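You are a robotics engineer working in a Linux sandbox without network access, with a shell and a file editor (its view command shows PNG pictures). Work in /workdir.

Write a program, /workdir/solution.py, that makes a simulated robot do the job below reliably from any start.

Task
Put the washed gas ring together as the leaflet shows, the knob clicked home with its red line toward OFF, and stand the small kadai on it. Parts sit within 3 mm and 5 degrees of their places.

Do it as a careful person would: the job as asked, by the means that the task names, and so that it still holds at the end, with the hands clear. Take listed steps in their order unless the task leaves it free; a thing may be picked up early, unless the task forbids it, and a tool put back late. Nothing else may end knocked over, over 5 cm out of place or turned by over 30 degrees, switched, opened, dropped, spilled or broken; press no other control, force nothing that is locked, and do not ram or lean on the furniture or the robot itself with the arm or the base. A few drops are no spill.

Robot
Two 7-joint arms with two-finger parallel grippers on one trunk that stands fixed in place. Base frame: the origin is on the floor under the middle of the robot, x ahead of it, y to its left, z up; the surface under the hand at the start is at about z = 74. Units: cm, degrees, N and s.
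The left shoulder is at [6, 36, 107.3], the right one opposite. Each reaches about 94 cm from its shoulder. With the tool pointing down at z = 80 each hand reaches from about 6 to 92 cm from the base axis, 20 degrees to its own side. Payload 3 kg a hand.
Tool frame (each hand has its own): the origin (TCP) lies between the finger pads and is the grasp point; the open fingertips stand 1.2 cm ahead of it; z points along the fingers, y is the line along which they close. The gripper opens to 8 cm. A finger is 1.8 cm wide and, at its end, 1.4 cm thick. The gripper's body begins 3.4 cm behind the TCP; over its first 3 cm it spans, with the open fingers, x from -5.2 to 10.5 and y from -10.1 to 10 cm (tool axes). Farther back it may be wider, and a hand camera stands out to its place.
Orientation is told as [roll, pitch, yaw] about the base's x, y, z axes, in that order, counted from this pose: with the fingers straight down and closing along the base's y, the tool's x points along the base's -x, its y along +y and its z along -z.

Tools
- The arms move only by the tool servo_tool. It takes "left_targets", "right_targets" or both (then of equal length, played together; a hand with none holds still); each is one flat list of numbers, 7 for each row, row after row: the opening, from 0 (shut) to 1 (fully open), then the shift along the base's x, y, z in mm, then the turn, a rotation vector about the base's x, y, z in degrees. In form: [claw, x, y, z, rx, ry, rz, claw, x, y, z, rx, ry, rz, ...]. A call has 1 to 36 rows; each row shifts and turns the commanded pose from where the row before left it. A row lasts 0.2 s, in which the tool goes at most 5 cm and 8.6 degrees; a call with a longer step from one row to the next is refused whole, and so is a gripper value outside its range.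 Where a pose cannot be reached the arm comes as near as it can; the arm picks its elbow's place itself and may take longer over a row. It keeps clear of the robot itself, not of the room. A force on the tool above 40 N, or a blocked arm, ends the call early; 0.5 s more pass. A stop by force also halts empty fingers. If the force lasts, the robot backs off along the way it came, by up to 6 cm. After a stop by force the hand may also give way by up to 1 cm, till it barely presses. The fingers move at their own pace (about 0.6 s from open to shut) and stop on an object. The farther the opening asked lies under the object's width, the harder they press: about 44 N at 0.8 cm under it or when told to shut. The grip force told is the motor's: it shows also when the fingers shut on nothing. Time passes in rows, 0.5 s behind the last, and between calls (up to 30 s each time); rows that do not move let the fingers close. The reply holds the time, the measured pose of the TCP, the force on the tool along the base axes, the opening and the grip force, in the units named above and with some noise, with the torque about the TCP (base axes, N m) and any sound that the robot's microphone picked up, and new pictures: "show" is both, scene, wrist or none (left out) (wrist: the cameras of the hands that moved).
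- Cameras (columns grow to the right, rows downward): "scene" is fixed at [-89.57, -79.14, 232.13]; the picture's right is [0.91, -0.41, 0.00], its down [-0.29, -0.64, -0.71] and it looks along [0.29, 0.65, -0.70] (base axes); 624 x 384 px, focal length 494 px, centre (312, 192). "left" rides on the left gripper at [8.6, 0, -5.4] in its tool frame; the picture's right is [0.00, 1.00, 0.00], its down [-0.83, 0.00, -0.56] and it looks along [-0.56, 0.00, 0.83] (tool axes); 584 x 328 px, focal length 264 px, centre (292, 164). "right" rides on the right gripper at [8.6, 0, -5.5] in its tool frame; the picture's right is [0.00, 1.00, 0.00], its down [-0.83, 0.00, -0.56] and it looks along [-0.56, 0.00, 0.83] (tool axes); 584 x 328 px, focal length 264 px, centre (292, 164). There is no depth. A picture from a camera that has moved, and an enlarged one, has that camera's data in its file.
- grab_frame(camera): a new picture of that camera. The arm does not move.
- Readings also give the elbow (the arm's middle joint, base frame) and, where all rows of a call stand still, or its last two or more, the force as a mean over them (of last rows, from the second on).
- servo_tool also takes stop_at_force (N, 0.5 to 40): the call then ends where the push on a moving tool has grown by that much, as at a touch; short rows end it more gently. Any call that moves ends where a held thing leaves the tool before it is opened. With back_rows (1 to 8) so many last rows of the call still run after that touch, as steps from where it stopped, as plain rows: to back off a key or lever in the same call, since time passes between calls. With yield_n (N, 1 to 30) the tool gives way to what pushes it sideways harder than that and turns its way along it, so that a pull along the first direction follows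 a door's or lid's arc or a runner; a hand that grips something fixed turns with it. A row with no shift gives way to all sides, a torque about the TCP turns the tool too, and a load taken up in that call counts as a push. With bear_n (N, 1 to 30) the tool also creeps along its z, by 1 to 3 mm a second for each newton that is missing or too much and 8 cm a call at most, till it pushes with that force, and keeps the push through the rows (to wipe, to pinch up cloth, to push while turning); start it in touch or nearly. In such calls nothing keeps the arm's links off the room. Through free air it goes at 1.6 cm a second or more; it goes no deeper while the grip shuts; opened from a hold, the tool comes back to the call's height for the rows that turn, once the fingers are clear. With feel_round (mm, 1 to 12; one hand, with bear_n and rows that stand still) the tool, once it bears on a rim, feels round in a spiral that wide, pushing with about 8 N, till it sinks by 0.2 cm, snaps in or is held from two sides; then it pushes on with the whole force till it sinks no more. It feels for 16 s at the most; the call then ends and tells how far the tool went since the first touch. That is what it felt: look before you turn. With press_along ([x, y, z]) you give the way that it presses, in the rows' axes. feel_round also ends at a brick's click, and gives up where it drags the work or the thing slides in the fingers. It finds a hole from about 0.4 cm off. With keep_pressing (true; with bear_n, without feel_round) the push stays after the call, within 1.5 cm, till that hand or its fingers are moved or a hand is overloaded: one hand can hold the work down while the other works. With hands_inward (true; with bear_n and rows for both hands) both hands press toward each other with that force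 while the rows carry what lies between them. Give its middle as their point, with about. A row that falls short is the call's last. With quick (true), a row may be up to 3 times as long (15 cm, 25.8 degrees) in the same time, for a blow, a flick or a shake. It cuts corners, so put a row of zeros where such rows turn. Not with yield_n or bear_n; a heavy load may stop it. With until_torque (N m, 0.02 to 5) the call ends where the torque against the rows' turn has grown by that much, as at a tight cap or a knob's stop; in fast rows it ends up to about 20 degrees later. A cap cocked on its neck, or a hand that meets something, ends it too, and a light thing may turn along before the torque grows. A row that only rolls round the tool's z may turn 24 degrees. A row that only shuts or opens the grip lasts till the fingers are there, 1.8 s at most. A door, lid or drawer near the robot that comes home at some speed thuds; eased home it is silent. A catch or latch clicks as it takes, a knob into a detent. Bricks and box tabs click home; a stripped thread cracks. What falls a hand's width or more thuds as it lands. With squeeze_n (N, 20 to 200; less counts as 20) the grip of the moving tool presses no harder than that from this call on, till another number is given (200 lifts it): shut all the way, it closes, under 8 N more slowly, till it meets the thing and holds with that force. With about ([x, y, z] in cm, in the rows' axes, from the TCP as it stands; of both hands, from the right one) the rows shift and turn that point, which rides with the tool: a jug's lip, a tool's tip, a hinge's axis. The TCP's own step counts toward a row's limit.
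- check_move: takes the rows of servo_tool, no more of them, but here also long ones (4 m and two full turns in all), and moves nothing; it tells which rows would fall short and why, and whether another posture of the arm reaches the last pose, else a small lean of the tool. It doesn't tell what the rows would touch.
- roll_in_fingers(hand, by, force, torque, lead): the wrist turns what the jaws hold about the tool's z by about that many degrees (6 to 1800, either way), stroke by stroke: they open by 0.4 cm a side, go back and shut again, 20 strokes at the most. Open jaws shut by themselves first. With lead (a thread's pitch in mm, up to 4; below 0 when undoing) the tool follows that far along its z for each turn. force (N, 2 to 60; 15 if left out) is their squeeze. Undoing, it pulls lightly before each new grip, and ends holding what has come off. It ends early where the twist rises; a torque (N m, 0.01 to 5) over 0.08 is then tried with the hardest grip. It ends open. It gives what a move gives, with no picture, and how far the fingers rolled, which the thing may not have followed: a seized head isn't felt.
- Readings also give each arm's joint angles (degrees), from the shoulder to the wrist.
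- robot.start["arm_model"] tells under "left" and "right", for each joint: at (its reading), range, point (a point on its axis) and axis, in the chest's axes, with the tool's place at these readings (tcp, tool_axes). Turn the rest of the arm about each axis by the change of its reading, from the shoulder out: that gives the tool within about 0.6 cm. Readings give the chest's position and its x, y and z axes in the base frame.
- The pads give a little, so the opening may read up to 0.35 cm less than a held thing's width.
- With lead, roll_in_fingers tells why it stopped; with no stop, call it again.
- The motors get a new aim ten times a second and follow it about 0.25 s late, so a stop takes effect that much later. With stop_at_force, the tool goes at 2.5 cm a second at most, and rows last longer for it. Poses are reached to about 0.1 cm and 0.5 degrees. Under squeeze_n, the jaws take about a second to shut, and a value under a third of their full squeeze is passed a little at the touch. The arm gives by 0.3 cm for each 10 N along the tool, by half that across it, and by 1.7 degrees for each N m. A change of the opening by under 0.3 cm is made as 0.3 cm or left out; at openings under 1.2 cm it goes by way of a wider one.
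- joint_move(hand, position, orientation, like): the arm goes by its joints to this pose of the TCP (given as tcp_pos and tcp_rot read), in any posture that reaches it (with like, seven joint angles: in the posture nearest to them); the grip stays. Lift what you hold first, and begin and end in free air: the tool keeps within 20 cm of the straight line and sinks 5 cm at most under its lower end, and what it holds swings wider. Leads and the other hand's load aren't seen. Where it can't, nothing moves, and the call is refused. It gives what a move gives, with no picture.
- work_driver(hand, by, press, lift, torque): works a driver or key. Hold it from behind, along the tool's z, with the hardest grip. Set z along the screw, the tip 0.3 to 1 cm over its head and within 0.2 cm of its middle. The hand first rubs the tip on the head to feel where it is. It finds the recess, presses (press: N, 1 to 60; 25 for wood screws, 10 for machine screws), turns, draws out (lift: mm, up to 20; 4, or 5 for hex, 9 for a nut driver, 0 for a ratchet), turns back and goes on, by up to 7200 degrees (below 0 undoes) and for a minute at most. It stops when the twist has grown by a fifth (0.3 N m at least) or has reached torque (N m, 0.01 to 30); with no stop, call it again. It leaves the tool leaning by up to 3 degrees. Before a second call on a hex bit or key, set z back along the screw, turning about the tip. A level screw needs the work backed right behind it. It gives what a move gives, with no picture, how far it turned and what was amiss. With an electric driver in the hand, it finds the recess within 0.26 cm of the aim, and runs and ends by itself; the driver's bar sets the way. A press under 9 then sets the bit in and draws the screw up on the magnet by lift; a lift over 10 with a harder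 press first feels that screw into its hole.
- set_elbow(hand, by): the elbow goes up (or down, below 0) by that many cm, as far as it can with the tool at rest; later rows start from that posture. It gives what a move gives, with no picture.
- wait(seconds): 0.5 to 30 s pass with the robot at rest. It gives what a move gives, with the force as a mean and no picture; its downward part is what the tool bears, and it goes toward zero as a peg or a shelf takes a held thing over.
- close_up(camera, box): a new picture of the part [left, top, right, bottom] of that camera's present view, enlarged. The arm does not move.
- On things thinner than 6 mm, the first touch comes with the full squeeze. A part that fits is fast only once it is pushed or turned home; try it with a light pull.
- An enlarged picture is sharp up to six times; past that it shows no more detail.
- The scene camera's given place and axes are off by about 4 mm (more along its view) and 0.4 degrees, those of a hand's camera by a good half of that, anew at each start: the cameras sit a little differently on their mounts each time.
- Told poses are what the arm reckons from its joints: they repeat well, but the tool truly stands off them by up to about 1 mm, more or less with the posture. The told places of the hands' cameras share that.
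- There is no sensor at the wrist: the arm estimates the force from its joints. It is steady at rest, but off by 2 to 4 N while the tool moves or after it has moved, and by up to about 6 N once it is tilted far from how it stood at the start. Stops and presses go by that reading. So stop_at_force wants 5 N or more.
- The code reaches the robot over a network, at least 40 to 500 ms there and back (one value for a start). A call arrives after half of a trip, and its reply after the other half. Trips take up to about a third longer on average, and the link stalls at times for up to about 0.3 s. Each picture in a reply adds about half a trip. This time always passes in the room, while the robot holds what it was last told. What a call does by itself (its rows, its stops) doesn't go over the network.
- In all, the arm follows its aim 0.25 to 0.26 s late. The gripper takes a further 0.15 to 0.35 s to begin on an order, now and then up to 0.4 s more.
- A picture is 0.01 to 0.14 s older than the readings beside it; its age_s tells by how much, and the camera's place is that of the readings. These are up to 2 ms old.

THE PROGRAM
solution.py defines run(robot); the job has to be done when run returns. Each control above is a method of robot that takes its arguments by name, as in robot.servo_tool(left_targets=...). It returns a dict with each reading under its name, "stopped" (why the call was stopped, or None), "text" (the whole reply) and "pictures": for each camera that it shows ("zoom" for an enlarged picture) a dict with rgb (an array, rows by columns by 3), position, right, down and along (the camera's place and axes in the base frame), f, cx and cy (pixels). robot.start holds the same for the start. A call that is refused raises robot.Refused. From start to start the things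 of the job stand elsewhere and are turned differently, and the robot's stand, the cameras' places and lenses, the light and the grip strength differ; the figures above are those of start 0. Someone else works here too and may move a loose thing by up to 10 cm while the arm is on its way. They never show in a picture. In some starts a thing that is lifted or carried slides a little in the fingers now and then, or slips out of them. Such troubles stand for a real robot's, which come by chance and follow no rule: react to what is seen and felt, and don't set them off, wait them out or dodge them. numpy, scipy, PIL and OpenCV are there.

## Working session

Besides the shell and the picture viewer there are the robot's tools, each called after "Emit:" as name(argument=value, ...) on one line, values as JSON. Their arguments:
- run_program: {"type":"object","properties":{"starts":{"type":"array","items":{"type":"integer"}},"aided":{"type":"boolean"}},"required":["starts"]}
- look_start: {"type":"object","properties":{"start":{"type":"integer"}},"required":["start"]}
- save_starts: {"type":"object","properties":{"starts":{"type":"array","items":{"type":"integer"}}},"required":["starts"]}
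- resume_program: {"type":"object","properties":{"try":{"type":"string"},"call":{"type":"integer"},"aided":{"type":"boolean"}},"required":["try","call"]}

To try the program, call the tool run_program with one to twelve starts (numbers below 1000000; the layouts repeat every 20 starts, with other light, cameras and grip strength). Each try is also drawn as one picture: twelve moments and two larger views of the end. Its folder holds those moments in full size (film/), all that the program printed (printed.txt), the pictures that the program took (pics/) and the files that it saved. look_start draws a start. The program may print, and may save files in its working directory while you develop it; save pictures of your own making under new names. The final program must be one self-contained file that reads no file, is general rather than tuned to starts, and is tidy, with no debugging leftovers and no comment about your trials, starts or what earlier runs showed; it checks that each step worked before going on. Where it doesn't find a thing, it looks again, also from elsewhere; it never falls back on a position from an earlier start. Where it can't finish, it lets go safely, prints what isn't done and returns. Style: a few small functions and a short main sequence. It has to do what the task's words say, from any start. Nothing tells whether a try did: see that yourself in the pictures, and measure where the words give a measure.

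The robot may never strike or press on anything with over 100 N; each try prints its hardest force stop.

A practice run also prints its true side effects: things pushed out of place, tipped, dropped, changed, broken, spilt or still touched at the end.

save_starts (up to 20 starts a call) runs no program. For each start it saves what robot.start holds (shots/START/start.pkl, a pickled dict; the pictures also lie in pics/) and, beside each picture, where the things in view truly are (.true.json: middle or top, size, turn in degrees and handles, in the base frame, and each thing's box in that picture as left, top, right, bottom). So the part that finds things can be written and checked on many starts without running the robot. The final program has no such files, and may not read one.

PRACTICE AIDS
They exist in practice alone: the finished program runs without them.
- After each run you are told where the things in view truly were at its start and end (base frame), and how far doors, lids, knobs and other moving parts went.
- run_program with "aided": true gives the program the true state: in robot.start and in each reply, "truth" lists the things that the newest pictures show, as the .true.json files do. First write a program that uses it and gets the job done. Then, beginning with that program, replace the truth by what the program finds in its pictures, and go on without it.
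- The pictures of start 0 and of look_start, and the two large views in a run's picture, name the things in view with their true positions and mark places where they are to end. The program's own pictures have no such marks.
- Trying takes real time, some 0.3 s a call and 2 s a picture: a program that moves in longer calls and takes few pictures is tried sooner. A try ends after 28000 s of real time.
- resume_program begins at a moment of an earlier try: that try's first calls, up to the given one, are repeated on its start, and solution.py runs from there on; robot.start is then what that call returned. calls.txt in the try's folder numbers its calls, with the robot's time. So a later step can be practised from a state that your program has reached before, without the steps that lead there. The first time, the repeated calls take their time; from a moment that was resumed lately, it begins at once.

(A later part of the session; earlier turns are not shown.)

Emit:
resume_program(try="028_start26", call=369, aided=true)

```text
start 26: the program ran to its end; ended at 928 s after 90 calls; force stops 0; side effects: gr cap was dropped, not set down; gr crown was dropped, not set down; picture: runs/036_start26/film.png
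truly, at the start (base frame, cm): single gas ring middle [44.9, 12.6, 78.2], turned -96.0 degrees; round drip tray middle [38.1, 48.4, 75.0], turned -93.0 degrees; grey burner base middle [41.5, -8.2, 75.5], turned -90.0 degrees; brass flame ring middle [34.5, -14.2, 75.0], turned -90.0 degrees; black burner top middle [41.5, -20.2, 75.1], turned -90.0 degrees; four prong pot rest middle [54.4, 38.8, 77.4], turned -93.0 degrees; small aluminium kadai middle [55.0, -17.0, 77.5], turned -90.0 degrees; black gas ring knob middle [37.3, -33.1, 75.2], turned -66.0 degrees; teal drying tray middle [47.0, -17.0, 74.6], turned -90.0 degrees; gas ring leaflet middle [78.0, 14.4, 87.3], turned -91.0 degrees; yellow napkin middle [66.1, -46.0, 74.6], its own corners [[58.6, -45.8, 74.1], [48.4, -55.4, 74.2], [67.1, -39.8, 74.2], [85.5, -39.3, 74.9]], 54% lying open; blue drying tray middle [47.0, 42.7, 74.6], turned -93.0 degrees
truly, at the end (base frame, cm): single gas ring middle [44.9, 12.6, 78.2], turned -96.0 degrees; round drip tray middle [47.7, 12.2, 80.6], turned -100.0 degrees; grey burner base middle [47.6, 12.2, 82.3], turned -106.0 degrees; brass flame ring middle [47.7, 12.3, 83.5], turned -169.0 degrees; black burner top middle [47.6, 12.3, 84.2], turned -96.0 degrees; four prong pot rest middle [47.7, 12.2, 83.0], turned -97.0 degrees; small aluminium kadai middle [55.0, -17.0, 77.5], turned -90.0 degrees; black gas ring knob middle [34.3, 6.2, 81.5], turned -96.0 degrees; teal drying tray middle [47.0, -17.0, 74.6], turned -90.0 degrees; blue drying tray middle [47.0, 42.7, 74.6], turned -93.0 degrees; gas ring leaflet middle [78.0, 14.4, 87.3], turned -91.0 degrees
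7 #84    ! servo_tool  snap
 919.7 #84    row [34.41  6.18 82.23] [-4.8  0.  16.5] 2.74
 922.8 #86    open 4.2 w 4.25 F [ 0.2 -2.1  0.1]
 926.7 #90    see l o014 knob score 0.56 vis 0.72 [34.35 6.23 80.29 | -0.0 0.0 83.4]  err [ 0.05  0.03 -0.01] yaw -0.6 truetilt 0
 926.7 #90 SEATED knob [0.01 0.01 -0.01 | -0.0 0.0 0.0] TRUE [0.03 0.07 0.  ] yaw 0 tilt 0
True
 926.7 #90 END cpu 31
```

```bash
cd /workdir; grep -vE "^ *$" runs/036_start26/printed.txt | cut -c1-165 | sed -n 4,30p
```

```text
 759.7 #9 spots knob [[33.6, -15.1, 75.6], [47.5, 22.1, 82.3], [42.9, 10.7, 82.3], [55.0, 10.8, 82.3]] true [33.6, -14.8, 75.9] tilt 103 age 0
 790.0 #20 EXAMINE knob ['o001'] score 0.47 (array([ 33.6, -15.7,  76.1]), 'tilt 103') true [33.6, -14.8, 75.9] tilt 103 age 0
 807.8 #23 grip knob left [33.61 -16.06 76.64 | -10.2 -13.0 -93.6] seat [33.54 -15.94 76.19 | 103.0 -0.2 176.3] lean 90 z -0.21 clear 0.6
 816.1 #27    see l o004 knob score 0.47 vis 0.74 [33.56 -15.89 76.20 | 102.6 -1.9 175.9]  err [-0.04 -1.09  2.9 ] yaw -175.1 truetilt 103
 820.2 #30    see l o005 knob score 0.43 vis 0.72 [33.54 -15.93 76.17 | 103.0 -1.7 175.9]  err [-0.06 -1.13  2.87] yaw -175.1 truetilt 103
 827.0 #32    open 0 w 3.63 F [ 2.  -2.   0.7]
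 829.2 #35    see l o006 knob score 0.39 vis 0.62 [33.48 -15.81 78.15 | 103.6 -1.9 175.9]  err [-0.12 -1.11  2.95] yaw -174.1 truetilt 104
 848.0 #40    feel off [-0.01  0.    0.06] F [-0.6 -1.2  1.4]
 849.4 #41    open 4.63 w 4.62 F [-0.6 -1.2  1.6]
 860.0 #45 SET UPRIGHT knob true [38.5, 48.9, 75.6] tilt 0 age 4
 860.0 #46 grip knob left [38.29 48.54 76.35 | -0.0 0.0 -112.5] seat [34.30 5.97 80.30 | 0.0 0.0 83.9] lean 0 z 1.95 clear 2.0
 868.0 #50    see l o007 knob score 0.57 vis 0.72 [38.48 48.80 74.36 | 0.0 -0.0 106.2]  err [-0.02 -0.1  -0.04] yaw 0.2 truetilt 0
 868.0 #51 grip knob left [38.48 48.80 76.31 | -0.0 0.0 -6.3] seat [34.30 5.97 80.30 | 0.0 0.0 83.9] lean 0 z 1.95 clear 2.0
 878.8 #56    see l o008 knob score 0.58 vis 0.72 [38.54 48.87 74.35 | -0.0 -0.0 106.5]  err [ 0.04 -0.03 -0.05] yaw 0.5 truetilt 0
 883.2 #59    see l o009 knob score 0.58 vis 0.72 [38.52 48.84 74.36 | -0.0 0.0 105.8]  err [ 0.02 -0.06 -0.04] yaw -0.2 truetilt 0
 889.9 #61    open 0 w 2.74 F [ 0.  -1.   1.5]
 892.2 #64    see l o010 knob score 0.61 vis 0.56 [38.50 48.94 76.37 | -0.7 0.2 106.4]  err [ 0.    0.04 -0.03] yaw -0.6 truetilt 0
 901.1 #69    see l o011 knob score 0.57 vis 0.55 [34.41 5.92 88.25 | -1.5 0.5 84.2]  err [0.01 0.02 0.05] yaw 0.2 truetilt 1
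 901.1 #70    see l o012 stove score 0.53 vis 0.50 [34.73 9.49 79.99 | -0.0 -0.0 -6.6]  err [ 0.01  0.04 -0.01] yaw -0.6 truetilt 0
 905.4 #74    see l o013 knob score 0.57 vis 0.55 [34.33 6.28 83.52 | -0.1 -0.3 83.0]  err [0.03 0.08 0.12] yaw -0.0 truetilt 2
 919.7 #84    ! servo_tool  snap
 919.7 #84    row [34.41  6.18 82.23] [-4.8  0.  16.5] 2.74
 922.8 #86    open 4.2 w 4.25 F [ 0.2 -2.1  0.1]
 926.7 #90    see l o014 knob score 0.56 vis 0.72 [34.35 6.23 80.29 | -0.0 0.0 83.4]  err [ 0.05  0.03 -0.01] yaw -0.6 truetilt 0
 926.7 #90 SEATED knob [0.01 0.01 -0.01 | -0.0 0.0 0.0] TRUE [0.03 0.07 0.  ] yaw 0 tilt 0
True
 926.7 #90 END cpu 31
```

```bash
cd /workdir && wc -l src/*.py && cat dev/build.sh && cat dev/ed.py && cat src/a_geometry.py src/b_things.py
```

```text
  120 src/a_geometry.py
  179 src/b_things.py
  176 src/c_vision.py
  153 src/d_hands.py
  179 src/e_table.py
  102 src/ee_lost.py
  258 src/f_job.py
 1167 total
cd /workdir; cat src/*.py > solution.py
if [ "$1" != final ]; then echo "SAVE=${1:-0}" >> solution.py; cat dev/hooks.py >> solution.py; fi
if [ -n "$2" ]; then echo "PSMALL,PLARGE,SEED=$2" >> solution.py; cat dev/inject.py >> solution.py; fi
python3 -c "
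import numpy as np
exec(open('solution.py').read())
print('ok',len(open('solution.py').read().splitlines()))"
def sub(f,a,b,n=1):
    s=open(f).read(); assert s.count(a)>=1,(f,a); 
    if n==1: assert s.count(a)==1,(f,a,s.count(a))
    open(f,'w').write(s.replace(a,b))
def between(f,a,b,new):
    s=open(f).read(); i=s.index(a); j=s.index(b,i) if b else len(s); open(f,'w').write(s[:i]+new+s[j:])
A,B,C,D,E,F=['/workdir/src/'+x for x in 'a_geometry.py b_things.py c_vision.py d_hands.py e_table.py f_job.py'.split()]
H='/workdir/dev/hooks.py'
L='/workdir/src/ee_lost.py'
"""Put the gas ring together as the leaflet shows and stand the kadai on it.

Units are cm and degrees; a pose is a 4 x 4 matrix in the base frame. Things are
found by fitting their edges to the pictures of the hand cameras.
"""
from contextlib import suppress
from copy import copy
from itertools import product
from operator import itemgetter

import cv2
import numpy as np
from numpy.linalg import inv, norm
from scipy.ndimage import map_coordinates
from scipy.optimize import least_squares
from scipy.spatial.transform import Rotation


# ---------------------------------------------------------------- geometry


def pose(x=0.0, y=0.0, z=0.0, roll=0.0, pitch=0.0, yaw=0.0):
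    matrix = np.eye(4)
    matrix[:3, :3] = Rotation.from_euler("xyz", [roll, pitch, yaw], degrees=True).as_matrix()
    matrix[:3, 3] = x, y, z
    return matrix


def apply(matrix, points):
    return np.asarray(points) @ matrix[:3, :3].T + matrix[:3, 3]


def shifted(place, shifts):
    """The place moved by each of the shifts (base axes)."""
    places = np.tile(place, (len(shifts), 1, 1))
    places[:, :3, 3] += shifts
    return places


def raised(place, height):
    return pose(z=height) @ place


def upright(place):
    return pose(*place[:3, 3], yaw=yaw_of(place))


def distance(place, other):
    return norm(place[:3, 3] - other[:3, 3])


def bearing_of(vector):
    return np.degrees(np.arctan2(vector[1], vector[0]))


def yaw_of(matrix):
    return bearing_of(matrix[:, 0])


def tilt_of(matrix):
    return np.degrees(np.arccos(np.clip(matrix[2, 2], -1, 1)))


def wrap(angle, period=360):
    return (angle + period / 2) % period - period / 2


def span(reach, step):
    return np.arange(-round(reach / step), round(reach / step) + 1) * step


def grid(xs, ys, zs=(0,)):
    return np.stack(np.meshgrid(xs, ys, zs), -1).reshape(-1, 3)


def ring(radius, z, x=0.0, y=0.0):
    """A level circle as an edge: an array of short strokes (n, 2, 3)."""
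    count = int(np.clip(14 * radius, 12, 120))
    angle = np.linspace(0, 2 * np.pi, count, endpoint=False)[:, None] + [0, 0.01]
    return np.stack([x + radius * np.cos(angle), y + radius * np.sin(angle), z + 0 * angle], -1)


def line(start, end, count=8):
    """A straight edge as an array of short strokes (n, 2, 3)."""
    share = (np.arange(count)[:, None] + [0.5, 0.51]) / count
    return np.add(start, share[..., None] * np.subtract(end, start))


def copies(edges, count):
    """The edges repeated evenly round the z axis."""
    return np.vstack([apply(pose(yaw=360 * k / count), edges) for k in range(count)])


def tube(inner, outer, bottom, top, x=0.0, y=0.0):
    return x, y, 0, 0, inner or -1, outer, bottom, top


def block(x0, x1, y0, y1, bottom, top):
    return (x0 + x1) / 2, (y0 + y1) / 2, abs(x1 - x0) / 2 - 0.1, abs(y1 - y0) / 2 - 0.1, -1, 0.1, bottom, top


def side_gap(solid, points):
    """How far the points lie outside the outline of a tube or block."""
    out = norm(np.maximum(abs(points[..., :2] - solid[:2]) - solid[2:4], 0), axis=-1)
    return np.maximum(out - solid[5], solid[4] - out)


def hidden(points, eye, solids, place, margin):
    """Which of the points the solids at this place hide from the eye."""
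    points, behind = apply(inv(place), points), np.zeros(len(points), bool)
    rays = apply(inv(place), eye) - points + 1e-6
    across = norm(rays[:, :2], axis=1)
    for solid in np.array(solids):
        enters, leaves = np.sort((solid[6:, None] - points[:, 2]) / rays[:, 2], axis=0)
        nearest = ((solid[:2] - points[:, :2]) * rays[:, :2]).sum(1) / across ** 2
        half = (norm(solid[2:4]) + solid[5] + margin) / across
        first, last = np.maximum(enters, nearest - half).clip(0.005), np.minimum(leaves, nearest + half).clip(None, 1)
        crossings = points + np.linspace(first, last, 10)[1:, :, None] * rays
        behind |= (side_gap(solid, crossings) < margin).any(0) & (first < last)
    return behind


# ---------------------------------------------------------------- the things

TABLE_Z, PLATE_Z = 74.0, 80.0
TRAY_FLOOR, TRAY_RIM = 0.4, 1.3                 # over the table
BURNER, SPINDLE = (12.59, 4.21), (0, -3.3)    # on the stove, from its red dot


def tint(rgb, weights, low, high):
    """From 0 to 1, how strongly a colour leans the given way, whatever its brightness."""
    return np.clip((np.log(rgb + 12) @ np.float32(weights) - low) / (high - low), 0, 1)


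def red(rgb):
    return tint(rgb, (1, -1.5, 0.5), 0.25, 0.5)


def brass(rgb):
    return tint(rgb, (-0.7, 1.7, -1), 0.15, 0.3)


def tray_colour(rgb):
    return tint(rgb, (-1, 0.5, 0.5), 0.06, 0.2)


def plain(rgb):
    return 1 - np.maximum(brass(rgb), tray_colour(rgb))


class Shape:
    """A thing in its own frame: origin in the middle of its foot, z up."""

    def __init__(self, name, solids, circles, details=(), outline=(), underside=None,
                 colour=plain, patch=None, share=0.5, period=0):
        self.name = name
        self.bodies = [(solids, pose())]                    # tubes and blocks, the widest first
        self.radius, self.waist = solids[0][5], np.mean(solids[0][6:])
        self.circles = circles                              # edges round the z axis
        self.sharp = np.array([*circles, *details])         # edges to measure by
        self.edges = np.array([*self.sharp, *outline])      # edges to know it by
        walls = [ring(solid[5], solid[7], *solid[:2]) for solid in solids if not solid[2]]
        self.points = np.vstack([self.edges, *walls])[:, 0]             # points to keep clear of
        self.patch, self.colour, self.share = patch, colour, share      # points, a share of which have the colour
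        self.period = period                                # the turn after which it looks the same; 0 if round
        self.underside = None if underside is None else Shape(
            name, solids, underside, colour=plain if colour is red else colour, patch=patch * (1, 1, 0))

    def face(self, place, eye):
        """The shape as it looks from there."""
        return self.underside if self.underside and apply(inv(place), eye)[2] < self.waist else self

    def lies(self, step):
        """Ways in which it may come to lie after a fall, as poses about the middle of its waist."""
        step, most = (step, 180) if self.underside else (step / 2.5, 40)
        return [pose(yaw=yaw) @ pose(roll=tilt) @ pose(z=-self.waist) for tilt in np.arange(0, most + 1, step)
                for yaw in np.linspace(0, 360, int(360 * np.sin(np.radians(tilt)) / step) or 1, endpoint=False)]

    def lowest(self, place):
        return min(place[2, 3], apply(place, self.points)[:, 2].min())

    def bodies_at(self, place):
        return [(solids, place @ where) for solids, where in self.bodies]

    def attach(self, part, place):
        """From now on the part at this place counts as a piece of the shape."""
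        self.bodies = self.bodies + part.bodies_at(place)
        self.points = np.vstack([self.points, apply(place, part.points)])
        if part is not DRIP_TRAY:       # it mirrors the things on it, which blurs its edges
            def joined(own, new):
                covered = hidden(own[:, 0], apply(place, (0, 0, 30)), *self.bodies[-1], 0)
                return np.vstack([own[~covered], apply(place, new)])

            self.sharp, self.edges = joined(self.sharp, part.sharp), joined(self.edges, part.edges)


def rings(*sizes, at=(0, 0)):
    return np.vstack([ring(radius, z, *at) for radius, z in sizes])


def loop(*corners, count=8):
    return np.vstack([line(a, b, count) for a, b in zip(corners, corners[1:])])


def rectangle(x, y, z):
    return copies(loop((x, -y, z), (x, y, z), (-x, y, z), count=36), 2)


def handle(side):
    """One edge of the tube that a handle of the kadai is bent from."""
    arms = [line((way * (2.37 + side), 9.2, 5.05), (way * (2.2 + side), 10.8, 5.62), 5) for way in (-1, 1)]
    return np.vstack(arms + [line((-1.4, 11.4 + side, 5.8), (1.4, 11.4 + side, 5.8), 5)])


CASE = block(-3, 22.6, -7.4, 15.8, TABLE_Z - PLATE_Z, -0.3)
STOVE = Shape(
    "stove",
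    [CASE, tube(0, 2.3, 0, 1.1, *BURNER), tube(0, 1.0, 1.2, 2.2, *BURNER), tube(0, 0.3, 0, 1.6, *SPINDLE)],
    rings((0.555, 0.03)),
    np.vstack([rings((2.3, 0), (2.08, 1.22), (0.646, 2.42), (0.646, 2.42), at=BURNER), rings((1.1, 0.29), at=SPINDLE)]),
    rectangle(12.8, 11.6, 0) + (9.85, 4.2, 0),
    colour=red, patch=ring(0.25, 0), period=360)
DRIP_TRAY = Shape(
    "drip tray",
    [tube(7.0, 7.55, 0.2, 0.95), tube(2.4, 7.0, 0, 0.2), tube(2.4, 2.9, 0.2, 1.05)],
    rings((7.56, 1.0), (2.38, 1.09), (3.1, 0.25)),
    patch=ring(5, 0.3)[::8])
BASE = Shape(
    "burner base",
    [tube(1.07, 2.7, 0.5, 1.6), tube(1.07, 1.85, 1.6, 2.1), tube(1.07, 2.2, 0.15, 0.5)],
    rings((1.058, 2.2), (1.695, 2.2), (1.85, 2.05), (1.85, 1.6), (2.695, 1.6), (2.695, 0.5)),
    underside=rings((2.24, 0), (1.19, 0), (1.07, 0.15), (2.695, 0.5), (2.695, 1.6)),
    patch=ring(2.1, 1.6)[::2])
FLAME_RING = Shape(
    "flame ring",
    [tube(1.92, 2.9, 0, 1.3)],
    rings((1.91, 1.3), (2.895, 1.3), (2.89, 0.02)),
    underside=rings((2.04, 0), (1.92, 0.15), (2.89, 0.02), (2.895, 1.3)),
    colour=brass, patch=ring(2.4, 1.3)[::2])
TOP = Shape(
    "burner top",
    [tube(0, 2.95, 0.6, 1.2), tube(0, 1.7, 0.1, 0.6)],
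    rings((2.9, 1.23), (2.94, 0.6)),
    underside=rings((1.85, 0.19), (1.67, 0), (2.94, 0.6), (2.9, 1.23)),
    patch=rings((1, 1.4), (2.4, 1.4))[::2])
POT_REST = Shape(
    "pot rest",
    [tube(7.75, 8.5, 0, 0.7), *[block(3.6 * way, 9.2 * way, -0.2, 0.2, 4.8, 6) for way in (-1, 1)],
     *[block(-0.2, 0.2, 3.6 * way, 9.2 * way, 4.8, 6) for way in (-1, 1)]],
    rings((7.74, 0.7), (8.49, 0.7)),
    copies(np.vstack([line((3.8, y, 5.98), (9, y, 5.98)) for y in (-0.185, 0.185)]), 4),
    patch=ring(8.15, 0.7)[::8], period=90)
KNOB = Shape(
    "knob",
    [tube(0, 1.9, 0, 0.48), tube(0, 1.48, 0.48, 2.2)],
    rings((1.89, 0), (1.89, 0.49), (1.53, 0.49), (1.39, 2.24)),
    np.vstack([line((0.1, y, 2.44), (1.25, y, 2.44), 12) for y in (-0.187, 0.187)]),
    underside=rings((0.46, 0), (1.89, 0), (1.89, 0.49), (1.39, 2.24)),
    colour=red, patch=copies(ring(0.8, 2.44)[:1], 24), share=0.06, period=360)
KADAI = Shape(
    "kadai",
    [tube(0, 8.6, 4, 5), tube(0, 8.1, 2.5, 4), tube(0, 7.2, 0.5, 2.5), block(-2.8, 2.8, -12, 12, 4.9, 5)],
    rings((8.47, 5.14), *[(8.665, 5.14)] * 3),       # the outer edge of its rim shows better and counts more
    copies(np.vstack([handle(-0.22), handle(0.22)]), 2),
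    patch=ring(4, 0.2)[::8], period=180)


class Step:
    """One picture of the leaflet."""

    def __init__(self, part, seat, grips, width, opening, leeway=0.6, hover=8, peek=(0, 0, 8), press=0):
        self.part = part
        self.seat = seat            # where it belongs, in the stove's frame
        self.grips = grips          # poses of the hand in the part's frame
        self.width = width          # what the fingers close on
        self.opening = opening      # how wide they come down
        self.leeway = leeway        # how much less deep they may go
        self.hover = hover          # from how far back the hand sees the whole part
        self.peek = peek            # shift of the hand from where it sees the seat past the part
        self.press = press          # the most that it may be pushed with, if it clicks home


def grips_round(z):
    return [pose(z=z, yaw=yaw) for yaw in range(0, 360, 10)]


PRONG_GRIPS = [pose(yaw=yaw) @ pose(-6.5, 0, 5.4) for yaw in range(0, 360, 90)]
FLAT_GRIPS = [pose(z=1.95, yaw=yaw) for yaw in np.arange(22.5, 360, 45)]
WALL_GRIPS = [pose(yaw=side + way * yaw) @ pose(0, 7.84, 3.5, roll=-19) @ pose(yaw=90 - 90 * way)
              for side, way, yaw in product((90, 270), (1, -1), (-56.25, -33.75, -11.25, 11.25))]
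STEPS = [
    Step(DRIP_TRAY, pose(*BURNER), grips_round(1.7), 5.55, 8, leeway=0.3, peek=(-5.5, 0, 5)),
    Step(BASE, pose(*BURNER, 1.2), grips_round(1.7), 5.3, 6.8),
    Step(FLAME_RING, pose(*BURNER, 2.8), grips_round(1.5), 5.75, 7.1, leeway=0.7),
    Step(TOP, pose(*BURNER, 3.5), grips_round(1.7), 5.8, 7.2, leeway=0.45),
    Step(POT_REST, pose(*BURNER, yaw=45), PRONG_GRIPS, 0.4, 2.8),
    Step(KNOB, pose(*SPINDLE, 0.3, yaw=90), FLAT_GRIPS, 2.7, 4.2, leeway=0.8, press=34),
    Step(KADAI, pose(*BURNER, 6), WALL_GRIPS, 0.3, 2.8, hover=15, peek=(4, 0, 6)),
]
```

```bash
cd /workdir && cat src/c_vision.py
```

```text
# ---------------------------------------------------------------- seeing

RANDOM = np.random.default_rng(0)


class Picture:
    """One picture together with the pose of the camera that took it and the bodies of the fingers in it."""

    def __init__(self, data, camera, fingers=()):
        self.camera, self.eye, self.fingers = camera, camera[:3, 3], fingers
        self.f, self.centre = data["f"], np.array([data["cx"], data["cy"]]) - 0.5
        self.rgb = data["rgb"].astype(np.float32)
        self.colours = {colour: colour(self.rgb) for colour in (red, brass, plain)}
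        self.soft = cv2.GaussianBlur(np.sqrt(self.rgb), (0, 0), 1.0)
        gx, gy = np.gradient(self.soft, axis=(1, 0))
        xx, yy, xy = (gx * gx).sum(2), (gy * gy).sum(2), (gx * gy).sum(2)
        slope = xx + yy + 1e-6
        ridge = cv2.morphologyEx(slope ** 0.5, cv2.MORPH_TOPHAT, cv2.getStructuringElement(cv2.MORPH_ELLIPSE, (5, 5))) ** 2
        weight = ridge / (ridge + 0.002 + 0.04 * slope) / slope       # shading and highlights make no ridges
        self.grain = cv2.GaussianBlur(np.dstack([xx - yy, 2 * xy]) * weight[..., None], (0, 0), 1.0)

    def pixels(self, points):
        seen = apply(inv(self.camera), points)
        return self.centre + self.f * seen[..., :2] / np.maximum(seen[..., 2:], 0.1)

    def shows(self, points, margin=4):
        pixels = self.pixels(points)
        return ((pixels > margin) & (pixels < np.array(self.rgb.shape[1::-1]) - margin)).all(-1)

    def pixel_size(self, place):
        return distance(place, self.camera) / self.f

    def traces(self, points, places):
        """Columns and rows at which the points of a thing show, for each of many places of it."""
        seen = np.float32(inv(self.camera)[:3] @ places) @ np.float32(np.c_[points, np.ones(len(points))].T)
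        scale = np.float32(self.f) / np.maximum(seen[:, 2], 0.1)
        return seen[:, 0] * scale + np.float32(self.centre[0]), seen[:, 1] * scale + np.float32(self.centre[1])

    def agreement(self, edges, places):
        """For each place, how well the picture shows these edges (1 at best)."""
        scores = []
        for some in batches(places):
            (u, v), (u1, v1) = self.traces(edges[:, 0], some), self.traces(edges[:, 1], some)
            a, b, grain = u1 - u, v1 - v, cv2.remap(self.grain, u, v, cv2.INTER_LINEAR)
            scores.append((((b * b - a * a) * grain[..., 0] - 2 * a * b * grain[..., 1]) / (a * a + b * b + 1e-9)).mean(1))
        return np.concatenate(scores)

    def colour_match(self, shape, places):
        """For each place, how well the picture shows the shape's colour (1 at best)."""
        shares = [cv2.remap(self.colours[shape.colour], *self.traces(shape.patch[:, 0], some), cv2.INTER_LINEAR).mean(1)
                  for some in batches(places)]
        return 0.2 + 0.8 * np.minimum(np.concatenate(shares) / shape.share, 1)

    def visible(self, edges, shape, place, others):
        """Those of the shape's edges that are in view; others are the bodies of other things."""
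        points = apply(place, edges[:, 0])
        clear = self.shows(points)
        for bodies, margin in ((shape.bodies_at(place), -0.03), ([*others, *self.fingers], 0.15)):
            for body in bodies:
                clear &= ~hidden(points, self.eye, *body, margin)
        return edges[clear]

    def nearest_edges(self, strokes, reach):
        """For each stroke, the strongest edge within reach pixels across it: pixel, normal, weight."""
        start, end = self.pixels(strokes).transpose(1, 0, 2)
        normal = (end - start)[:, ::-1] * [1, -1] / norm(end - start, axis=1)[:, None]
        steps = span(reach + 1, 0.5)
        across = (start[:, None] + steps[:, None] * normal[:, None]).astype(np.float32)
        profile = cv2.remap(self.soft, across, None, cv2.INTER_LINEAR, borderMode=cv2.BORDER_REPLICATE)
        slope, steps = norm(profile[:, 2:] - profile[:, :-2], axis=2), steps[2:-2]
        before, here, after = slope[:, :-2], slope[:, 1:-1], slope[:, 2:]
        peaks = here * (here > before) * (here >= after)
        best = np.arange(len(start)), (np.sqrt(peaks) * np.exp(-(steps / reach) ** 2)).argmax(1)
        fine = 0.25 * (before - after)[best] / np.minimum((before - 2 * here + after)[best], -1e-6)
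        offset = steps[best[1]] + np.clip(fine, -0.25, 0.25)
        return start + offset[:, None] * normal, normal, np.clip(peaks[best] / 0.3, 0, 1)


def batches(places):
    return np.array_split(places, len(places) // 2000 + 1)


def views_of(pictures, shape, place, others, kind="sharp"):
    """Pairs of a picture and the edges of this kind that it should show of the shape at about this place."""
    views = [(picture, picture.visible(getattr(shape.face(place, picture.eye), kind), shape, place, others))
             for picture in pictures]
    return [(picture, edges) for picture, edges in views if len(edges) >= 10]


def agreement(views, places):
    return np.average([picture.agreement(edges, places) for picture, edges in views], 0, [len(edges) for _, edges in views])


def climb(views, guess, spread, pivot=None):
    """The pose that agrees best with the views, out of many drawn ever closer round the best so far.

    The spread tells how far it may be shifted along and turned about the axes of the pivot (or its own).
    """
    pivot, places = guess if pivot is None else pivot, guess[None]
    for scale, count in ((1, 20000), (0.3, 6000), (0.1, 4000)):
        count //= len(views) ** 2
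        changes = RANDOM.normal(size=(count, 6)) * spread * scale * RANDOM.uniform(0.3, 1.2, (count, 1)) ** 2
        moves = shifted(pose(), changes[:, :3])
        moves[:, :3, :3] = Rotation.from_rotvec(changes[:, 3:], degrees=True).as_matrix()
        places = pivot @ moves @ inv(pivot) @ places[RANDOM.integers(len(places), size=count)]
        scores = agreement(views, places) - 0.04 * norm(places[:, :3, 3] - guess[:3, 3], axis=1)
        places = places[np.argsort(scores)[-40:]]
    return places[-1]


def fit(views, guess, slack, pivot=None):
    """The pose close to the guess that lays the edges on the pictures; the slack is told like a spread."""
    pivot, change = guess if pivot is None else pivot, np.zeros(6)

    def moved(change):
        return pivot @ pose(*change) @ inv(pivot) @ guess

    def misfit(change, matches, reach):
        place = moved(change)
        miss = np.concatenate([weight * ((picture.pixels(apply(place, edges[:, 0])) - found) * normal).sum(1)
                               for (picture, edges), (found, normal, weight) in zip(views, matches)])
        return np.r_[miss / np.sqrt(np.hypot(1, miss * 5 / reach)), change / slack]

    for reach in (4, 3, 2) if views else ():
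        matches = [picture.nearest_edges(apply(moved(change), edges), reach) for picture, edges in views]
        change = least_squares(misfit, change, method="lm", max_nfev=60, args=(matches, reach)).x
    return moved(change)


def measure(pictures, shape, guess, others, slack, spread=None, pivot=None, least=0.1, coloured=True):
    """A score for how well the pictures show the shape about the guess, and its pose there."""
    views = views_of(pictures, shape, guess, others, "edges")
    if spread and views:
        guess = climb(views, guess, spread, pivot)
    views = views_of(pictures, shape, guess, others)
    if sum(len(edges) for _, edges in views) < least * len(shape.sharp):
        return 0, guess
    place, colours = fit(views, guess, slack, pivot), []
    coloured &= abs(place[2, 2]) > 0.6      # a face that stands on edge mirrors the tray
    for picture, patch in views_of(pictures, shape, place, others, "patch"):
        face = shape.face(place, picture.eye)
        if coloured and len(patch) > 0.7 * len(face.patch):
            colours.append(picture.colour_match(face, place[None])[0])
    return (agreement(views, place[None])[0] * max(colours, default=1) if views else 0), place


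def likely_places(picture, shape, edges, places, before=None):
    """The few places at which the picture best shows these edges of the shape, and the one before did not."""
    for some in (edges[::len(edges) // 12], edges):
        scores = picture.agreement(some, places) - (before.agreement(some, places).clip(0) if before else 0)
        scores *= picture.colour_match(shape, places)
        best = np.argsort(scores)[-3000:]
        scores, places = scores[best], places[best]
    return spaced(scores, places, 5)


def spaced(scores, places, count):
    """The best few of the places that lie at least 2 cm apart, each with its score."""
    scores, places, best = np.array(scores), np.array(places), []
    while len(best) < count and scores.max(initial=0) > 0.1:
        best.append((scores.max(), places[scores.argmax()]))
        scores[norm(places[:, :2, 3] - best[-1][1][:2, 3], axis=1) < 2] = 0
    return best


def best_turn(picture, shape, place):
    if not shape.face(place, picture.eye).period:
        return place
    places = place @ np.array([pose(yaw=yaw) for yaw in span(shape.period / 2, shape.period / 600)])
    return places[(picture.agreement(shape.edges, places) * picture.colour_match(shape, places)).argmax()]


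def best_of(sightings):
    return max(sightings, key=itemgetter(0), default=(0, None))
```

```bash
cd /workdir && cat src/d_hands.py src/e_table.py
```

```text
# ---------------------------------------------------------------- the hands
# A hand's frame has its origin at the TCP, z toward the wrist and the camera on the side of -x.

CAMERA_MOUNT = pose(-8.55, 0, 5.44, pitch=-34.2) @ pose(roll=180, yaw=90)
FINGER_EDGES = np.vstack([line(ends[:3], ends[3:], 14) for ends in [
    (-0.857, 1.405, -1.037, -0.85, 1.424, 0.333), (-0.833, 0.944, -0.995, -0.84, 0.943, 0.322),
    (-0.862, 0.8, 0.477, 0.648, 0.798, 0.483), (0.814, 0.654, 0.493, 0.783, -0.064, 0.488),
    (0.896, 0.004, 0.51, 0.913, 0.001, -0.263), (-0.747, 0.827, -1.158, -0.719, 0.016, -1.161),
    (-0.85, 1.541, 0.446, -0.94, 2.107, 1.425), (0.941, 0.808, 0.481, 0.981, 1.054, 0.908)]])
BODY = [block(-2.2, 2.2, -10.3, 10.3, 3.4, 11), block(-11.2, -2, -1.9, 1.9, 4.9, 10), block(2, 5.4, -1.9, 1.9, 4.6, 9)]
SHOULDER, ARM_REACH, STIFFNESS = (6, 36, 107.3), 70, 33


def fingers(width):
    return [block(-1, 1, side * (width / 2 + inner), side * (width / 2 + outer), bottom, top) for side in (-1, 1)
            for inner, outer, bottom, top in ((0, 1.5, -1.2, 0.5), (0.7, 2.7, 0.5, 3.5))]


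class Setback(Exception):
    """Something did not go as meant; the step may be tried again."""


class Hand:
    def __init__(self, robot, name):
        self.robot, self.name = robot, name
        self.side = 1 if name == "left" else -1
        self.shoulder = np.multiply(SHOULDER, (1, self.side, 1))
        self.read(robot.start)
        self.opening, self.mount = 8, CAMERA_MOUNT
        self.way_back = None        # while it holds a part: its pose for putting that down
        self.calibrate(robot.start["pictures"][name])

    def read(self, reply):
        self.pose = pose(*reply[self.name + "_tcp_pos"], *reply[self.name + "_tcp_rot"])
        self.force = np.array(reply[self.name + "_force"])
        self.width = reply[self.name + "_grip_width"]
        return reply

    def calibrate(self, data):
        """Finds where the camera truly sits from how it sees the fingers."""
        edges = FINGER_EDGES + [0, self.width / 2, 0]
        edges = np.vstack([edges, edges * [1, -1, 1]])
        picture, shifts = Picture(data, self.mount), grid(span(0.8, 0.05), span(0.8, 0.05), span(1, 0.1))
        places = shifted(pose(), shifts @ self.mount[:3, :3].T)
        guess = places[picture.agreement(edges, places).argmax()]
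        self.mount = inv(fit([(picture, edges)], guess, (0.3, 0.3, 0.3, 0.05, 0.05, 0.5), self.mount)) @ self.mount

    def bearing(self, place):
        """The yaw at which the wrist is in the middle of its range there."""
        return bearing_of(place[:2, 3] - self.shoulder[:2]) - 45 * self.side

    def twist(self, place):
        return wrap(yaw_of(place) - self.bearing(place))

    def stretch(self, place):
        """The distance from the shoulder to the wrist."""
        x, y, z = apply(place, (0, 0, 20.7)) - self.shoulder
        return np.hypot(np.hypot(x, y) - 8.8, z)

    def figures(self, place):
        roll, pitch, _ = Rotation.from_matrix(place[:3, :3]).as_euler("xyz", degrees=True)
        return np.r_[place[:3, 3], roll, pitch, self.bearing(place) + self.twist(place)]

    def rows(self, start, end, shares):
        """Rows through these shares of the way, turning as the wrist's range allows."""
        start, end = self.figures(start), self.figures(end)
        way = [pose(*(start + share * (end - start))) for share in shares]
        return [[self.opening / 8, *10 * (b[:3, 3] - a[:3, 3]),
                 *Rotation.from_matrix(b[:3, :3] @ a[:3, :3].T).as_rotvec(degrees=True)] for a, b in zip(way, way[1:])]

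    def targets(self, rows):
        return {self.name + "_targets": np.ravel(rows).tolist()}

    def can_reach(self, places):
        rows = [row for a, b in zip([self.pose, *places], places) for row in self.rows(a, b, np.linspace(0, 1, 4))]
        return "every row is in reach" in self.robot.check_move(**self.targets(rows))["text"]

    def play(self, rows, **options):
        for first in range(0, len(rows), 36):
            reply = self.read(self.robot.servo_tool(**self.targets(rows[first:first + 36]), **options))
            if self.way_back is not None and (self.width < 0.15 or "left the tool" in (reply["stopped"] or "")):
                self.way_back = None
                raise Setback("the part has slipped out of the fingers")
            if reply["stopped"]:
                break
        return reply

    def move(self, target, pace=3.0):
        """Goes smoothly through free air, at about pace cm a row."""
        change = self.figures(target) - self.figures(self.pose)
        time = np.linspace(0, 1, 3 + int(max(norm(change[:3]) / pace, abs(change[3:]).sum() / 5.4)))
        reply = self.play(self.rows(self.pose, target, [*(time * time * (3 - 2 * time)), 1]))
        if reply["stopped"] or distance(self.pose, target) > 1.5:
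            raise Setback(f"the {self.name} hand did not arrive: {reply['stopped'] or 'out of reach'}")

    def travel(self, target, height):
        """Goes up to the height, over to the target and down to it; a short way it goes straight."""
        change = self.figures(target) - self.figures(self.pose)
        if norm(change[:2]) > 2 or abs(change[3:]).sum() > 15:
            if self.pose[2, 3] < height - 1:
                self.move(raised(self.pose, height - self.pose[2, 3]))
            if target[2, 3] < height - 1:
                self.move(raised(target, height - target[2, 3]))
        self.move(target)

    def feel(self, target, pace, short=0.0):
        """Goes slowly, stopping at a touch; says whether it got to within short of the target."""
        for _ in range(3):
            count = 2 + int(distance(self.pose, target) / pace)
            stopped = self.play(self.rows(self.pose, target, np.linspace(0, 1, count)), stop_at_force=7)["stopped"]
            if not stopped or distance(self.pose, target) < short:
                break
        return distance(self.pose, target) < short

    def open_to(self, opening):
        self.opening = min(opening, 8)
        self.play([[self.opening / 8, 0, 0, 0, 0, 0, 0]] * 2)

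    def let_go(self, opening, back):
        """Opens the fingers and draws them back along their length."""
        self.way_back = None
        self.open_to(opening)
        self.move(self.pose @ pose(z=3), pace=0.7)
        self.move(self.pose @ pose(z=back - 3))

    def look(self):
        data = self.robot.grab_frame(camera=self.name)["pictures"][self.name]
        return Picture(data, self.pose @ self.mount, [(fingers(self.width), self.pose)])

    def close_up(self, picture, points):
        """An enlarged picture of where these points show."""
        pixels, size = picture.pixels(points), np.array(picture.rgb.shape[1::-1])
        middle = (pixels.min(0) + pixels.max(0)) / 2
        half = size / 2 * np.clip(((np.ptp(pixels, axis=0) + 30) / size).max(), 0.3, 1)
        middle = np.clip(middle, half, size - half)
        box = np.r_[middle - half, middle + half].round().astype(int).tolist()
        return Picture(self.robot.close_up(camera=self.name, box=box)["pictures"]["zoom"], picture.camera, picture.fingers)

    def park(self):
        """Goes up and aside; by the joints if the wrist has wound itself up."""
        place = pose(34, 56 * self.side, 110)
        try:
            if distance(self.pose, place) > 3:
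                self.travel(place, 103)
        except Setback:
            posture = self.robot.start[self.name + "_joint angles"]
            self.read(self.robot.joint_move(hand=self.name, position=place[:3, 3].tolist(), orientation=[0, 0, 0], like=posture))


def other_than(hand, hands):
    return hands[hands[0] is hand]


# ---------------------------------------------------------------- what is where

STILL_THERE, LIKELY, SEEN, CERTAIN = 0.27, 0.31, 0.35, 0.45     # scores that a sighting needs
VIEWPOINTS = [{"left": (53, 42), "right": (53, -14)}, {"left": (68, 30), "right": (66, -8)},
              {"left": (40, 20), "right": (42, -34)}, {"left": (58, 60), "right": (64, -34)}]
SEARCH_ORDER = [POT_REST, DRIP_TRAY, KADAI, FLAME_RING, KNOB, BASE, TOP]
LEVEL = (0.5, 0.5, 0.01, 0.02, 0.02, 0.5)
SHIFTED = (0.5, 0.5, 0.01, 0.02, 0.02, 0.02)
FREE = (0.3, 0.3, 0.3, 1, 1, 2)
HELD = (0.2, 0.04, 0.2, 0.3, 1, 0.3)
TUMBLED = (0.3, 0.3, 0.3, 3, 3, 2)
SPREAD = {LEVEL: (0.6, 0.6, 0, 0, 0, 0.3), FREE: (0.8, 0.8, 0.3, 3, 3, 4), HELD: (0.7, 0.1, 0.8, 0.6, 10, 0.5),
          TUMBLED: (0.3, 0.3, 0.3, 10, 10, 4)}


class Table:
    """The places of the stove and the loose parts, as last seen."""

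    def __init__(self):
        self.stove, self.places, self.trays = copy(STOVE), {}, []
        self.first_pictures = []
        self.burners = []       # the sightings of the stove's burner, as long as they agree
        self.vacated = []       # free, flat places from which parts were taken
        self.bumps = []         # points at which the fingers met something

    def seat(self, step, like):
        """The pose of the part on its seat, turned as nearly like this place as the leaflet allows."""
        seat = self.places[self.stove] @ step.seat
        turn = yaw_of(like) - yaw_of(seat)
        return upright(seat @ pose(yaw=turn - wrap(turn, step.part.period) if step.part.period else turn))

    def mark_fitted(self, step):
        self.bumps = []
        self.stove.attach(step.part, inv(self.places[self.stove]) @ self.seat(step, self.places.pop(step.part)))

    def others(self, shape):
        """The bodies of all but the shape."""
        return [body for other, place in self.places.items() if other is not shape for body in other.bodies_at(place)]

    def obstacles(self, shape):
        """Points on the edges of all but the shape."""
        things = [apply(place, other.points) for other, place in self.places.items() if other is not shape]
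        rims = [apply(place, rectangle(x - inset, y - inset, TRAY_RIM)[:, 0])
                for place, x, y in self.trays for inset in (0, 0.6)]
        return np.vstack(things + rims + self.bumps)

    def top(self, but=None):
        """The height of the highest thing."""
        return self.obstacles(but)[:, 2].max()

    def level(self, points):
        """The height of what a thing would stand on at these points."""
        level = np.full(len(points), TABLE_Z)
        for place, x, y in self.trays:
            level[(abs(apply(inv(place), points)[:, :2]) < (x, y)).all(1)] = TABLE_Z + TRAY_FLOOR
        if self.stove in self.places:
            level[side_gap(np.array(CASE), apply(inv(self.places[self.stove]), points)) < 0] = PLATE_Z
        return level

    def standing_places(self, picture, shape, middle, reach):
        """Places in view, round the middle, where the shape could stand on the table, the stove or its seat."""
        steps = span(reach, min(1.6 * picture.pixel_size(pose(*middle, TABLE_Z)), 0.3))
        points = grid(steps, steps) + (*middle, 0)
        points[:, 2] = PLATE_Z if shape is self.stove else self.level(points)
        for seat in [self.seat(step, pose()) for step in STEPS if step.part is shape and self.stove in self.places]:
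            points[norm(points[:, :2] - seat[:2, 3], axis=1) < 0.7 * shape.radius, 2] = seat[2, 3]
        leaflet = max((place[0, 3] + max(x, y) + 2 for place, x, y in self.trays), default=np.inf)
        return shifted(pose(), points[picture.shows(points) & (points[:, 0] < leaflet)])

    def taken(self, shape, place):
        """Whether the middle of another thing is there."""
        middles = [apply(where, (*BURNER, 0) if other is self.stove else (0, 0, 0))
                   for other, where in self.places.items() if other is not shape]
        return any(norm(middle[:2] - place[:2, 3]) < 3 for middle in middles)

    def search(self, picture, shape, middle, reach):
        """The best sighting of the shape standing within reach of the middle."""
        places = self.standing_places(picture, shape, middle, reach)
        guesses = likely_places(picture, shape, shape.circles, places) if len(places) else []
        return best_of(measure([picture], shape, best_turn(picture, shape, guess), self.others(shape), LEVEL, least=0.45)
                       for _, guess in guesses if not self.taken(shape, guess))

    def note(self, pictures, shapes):
        """Notes the places of those shapes that the pictures show standing."""
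        for shape in shapes:
            sightings = [(self.search(picture, shape, picture.eye[:2], 50), picture.camera) for picture in pictures]
            sightings = [(score - distance(place, camera) / 250, place) for (score, place), camera in sightings if score > SEEN]
            if sightings:
                self.places[shape] = best_of(sightings)[1]

    def survey(self, hands):
        """Looks for the trays, the stove and the parts from above, from further places as long as one is missing."""
        shapes = [self.stove, *SEARCH_ORDER]
        for pictures in overviews(hands):
            self.first_pictures += pictures
            if len(self.trays) < 2:
                self.trays = find_trays(self.first_pictures)
            self.note(pictures, [shape for shape in shapes if shape not in self.places])
            if len(self.places) == len(shapes):
                break

    def sharpen(self, hand, picture, shape, guess, slack, pivot=None):
        """Measures the shape once more, in an enlarged picture."""
        enlarged = [hand.close_up(picture, apply(guess, edges[:, 0]))
                    for _, edges in views_of([picture], shape, guess, self.others(shape))]
        views = views_of(enlarged, shape, guess, self.others(shape))
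        place = fit(views, guess, slack, pivot)
        self.places[shape] = fit(views, upright(place), LEVEL) if slack is FREE and tilt_of(place) < 2.5 else place
        return self.places[shape]

    def refine(self, hand, picture, shape, slack=FREE):
        """Measures the shape anew where it was; says whether it is there."""
        before, others = self.places[shape], self.others(shape)
        score, place = max((measure([picture], shape, before, others, slack, spread) for spread in (None, SPREAD[slack])),
                           key=lambda sighting: sighting[0] - 0.15 * distance(sighting[1], before))
        if shape.period and shape is not self.stove and tilt_of(place) < 50:
            turned = measure([picture], shape, best_turn(picture, shape, place), others, slack, SPREAD[slack])
            score, place = best_of([(score, place), turned])
        if score > STILL_THERE:
            self.sharpen(hand, picture, shape, place, slack)
        return score > STILL_THERE

    def find_again(self, hand, picture, shape, slack=FREE):
        """Measures the shape anew where it was, or else near there."""
        if not self.refine(hand, picture, shape, slack):
            score, place = self.search(picture, shape, self.places[shape][:2, 3], 12)
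            if score < SEEN:
                raise Setback(f"the {shape.name} is not where it was")
            self.sharpen(hand, picture, shape, place, slack)
        return self.places[shape]

    def find_seat(self, hand, picture, step, like):
        """Measures the stove anew; gives the part's pose on its seat."""
        stove = self.find_again(hand, picture, self.stove, LEVEL)
        edges = picture.visible(STOVE.sharp, self.stove, stove, self.others(self.stove))
        self.burners = [old for old in self.burners if distance(old, stove @ pose(*BURNER)) < 0.8] + [stove @ pose(*BURNER)]
        if step.press and len(edges) > 10:      # for a close fit only the stove's own edges are true enough
            self.places[self.stove] = fit([(hand.close_up(picture, apply(stove, edges[:, 0])), edges)], stove, SHIFTED)
        elif step.part.radius > 8:              # nothing guides these, and the burner showed best while it was bare
            self.places[self.stove] = upright(np.mean(self.burners[:3], axis=0)) @ inv(pose(*BURNER))
        return self.seat(step, like)

    def find_in_hand(self, hand, picture, shape, held):
        """The pose of the part in the hand, which may have slid from where it was held."""
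        guess, others = hand.pose @ held, self.others(shape)
        score, place = best_of(measure([picture], shape, guess, others, HELD, spread, hand.pose, coloured=False)
                               for spread in (None, SPREAD[HELD]))
        if score < STILL_THERE:
            raise Setback(f"the {shape.name} is not seen in the hand")
        now = inv(self.sharpen(hand, picture, shape, place, HELD, hand.pose)) @ hand.pose
        if shape is KADAI:      # its handles may be out of view, but the fingers stay on the same spot of its wall
            now = pose(yaw=bearing_of(inv(held)[:2, 3]) - bearing_of(now[:2, 3])) @ now
        return inv(now)


def overviews(hands):
    """Pictures from high above, from one pair of viewpoints after another."""
    for viewpoints in VIEWPOINTS:
        for hand in hands:
            if hand.pose[2, 3] < 102:
                hand.park()
        for hand in hands:
            hand.opening = 8
            hand.travel(pose(*viewpoints[hand.name], 113.5, pitch=25), 110)
        yield [hand.look() for hand in hands]


def find_trays(pictures):
    """The drying trays: the pose of each, half its length and half its width."""
    xs, ys = np.arange(10, 100, 0.25), np.arange(-70, 95, 0.25)
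    points = grid(xs, ys, [TABLE_Z + TRAY_RIM]).reshape(len(ys), len(xs), 3)
    mask = np.max([cv2.remap(tray_colour(picture.rgb), np.float32(picture.pixels(points)), None, cv2.INTER_LINEAR)
                   for picture in pictures], axis=0) > 0.6
    mask = cv2.morphologyEx(np.uint8(mask), cv2.MORPH_OPEN, np.ones((3, 3)))
    boxes = [cv2.minAreaRect(np.float32(points[contour[:, 0, 1], contour[:, 0, 0], :2]))
             for contour in cv2.findContours(mask, cv2.RETR_EXTERNAL, cv2.CHAIN_APPROX_SIMPLE)[0]]
    return [(pose(*middle, TABLE_Z, yaw=angle), size[0] / 2, size[1] / 2) for middle, size, angle in boxes if min(size) > 15]
```

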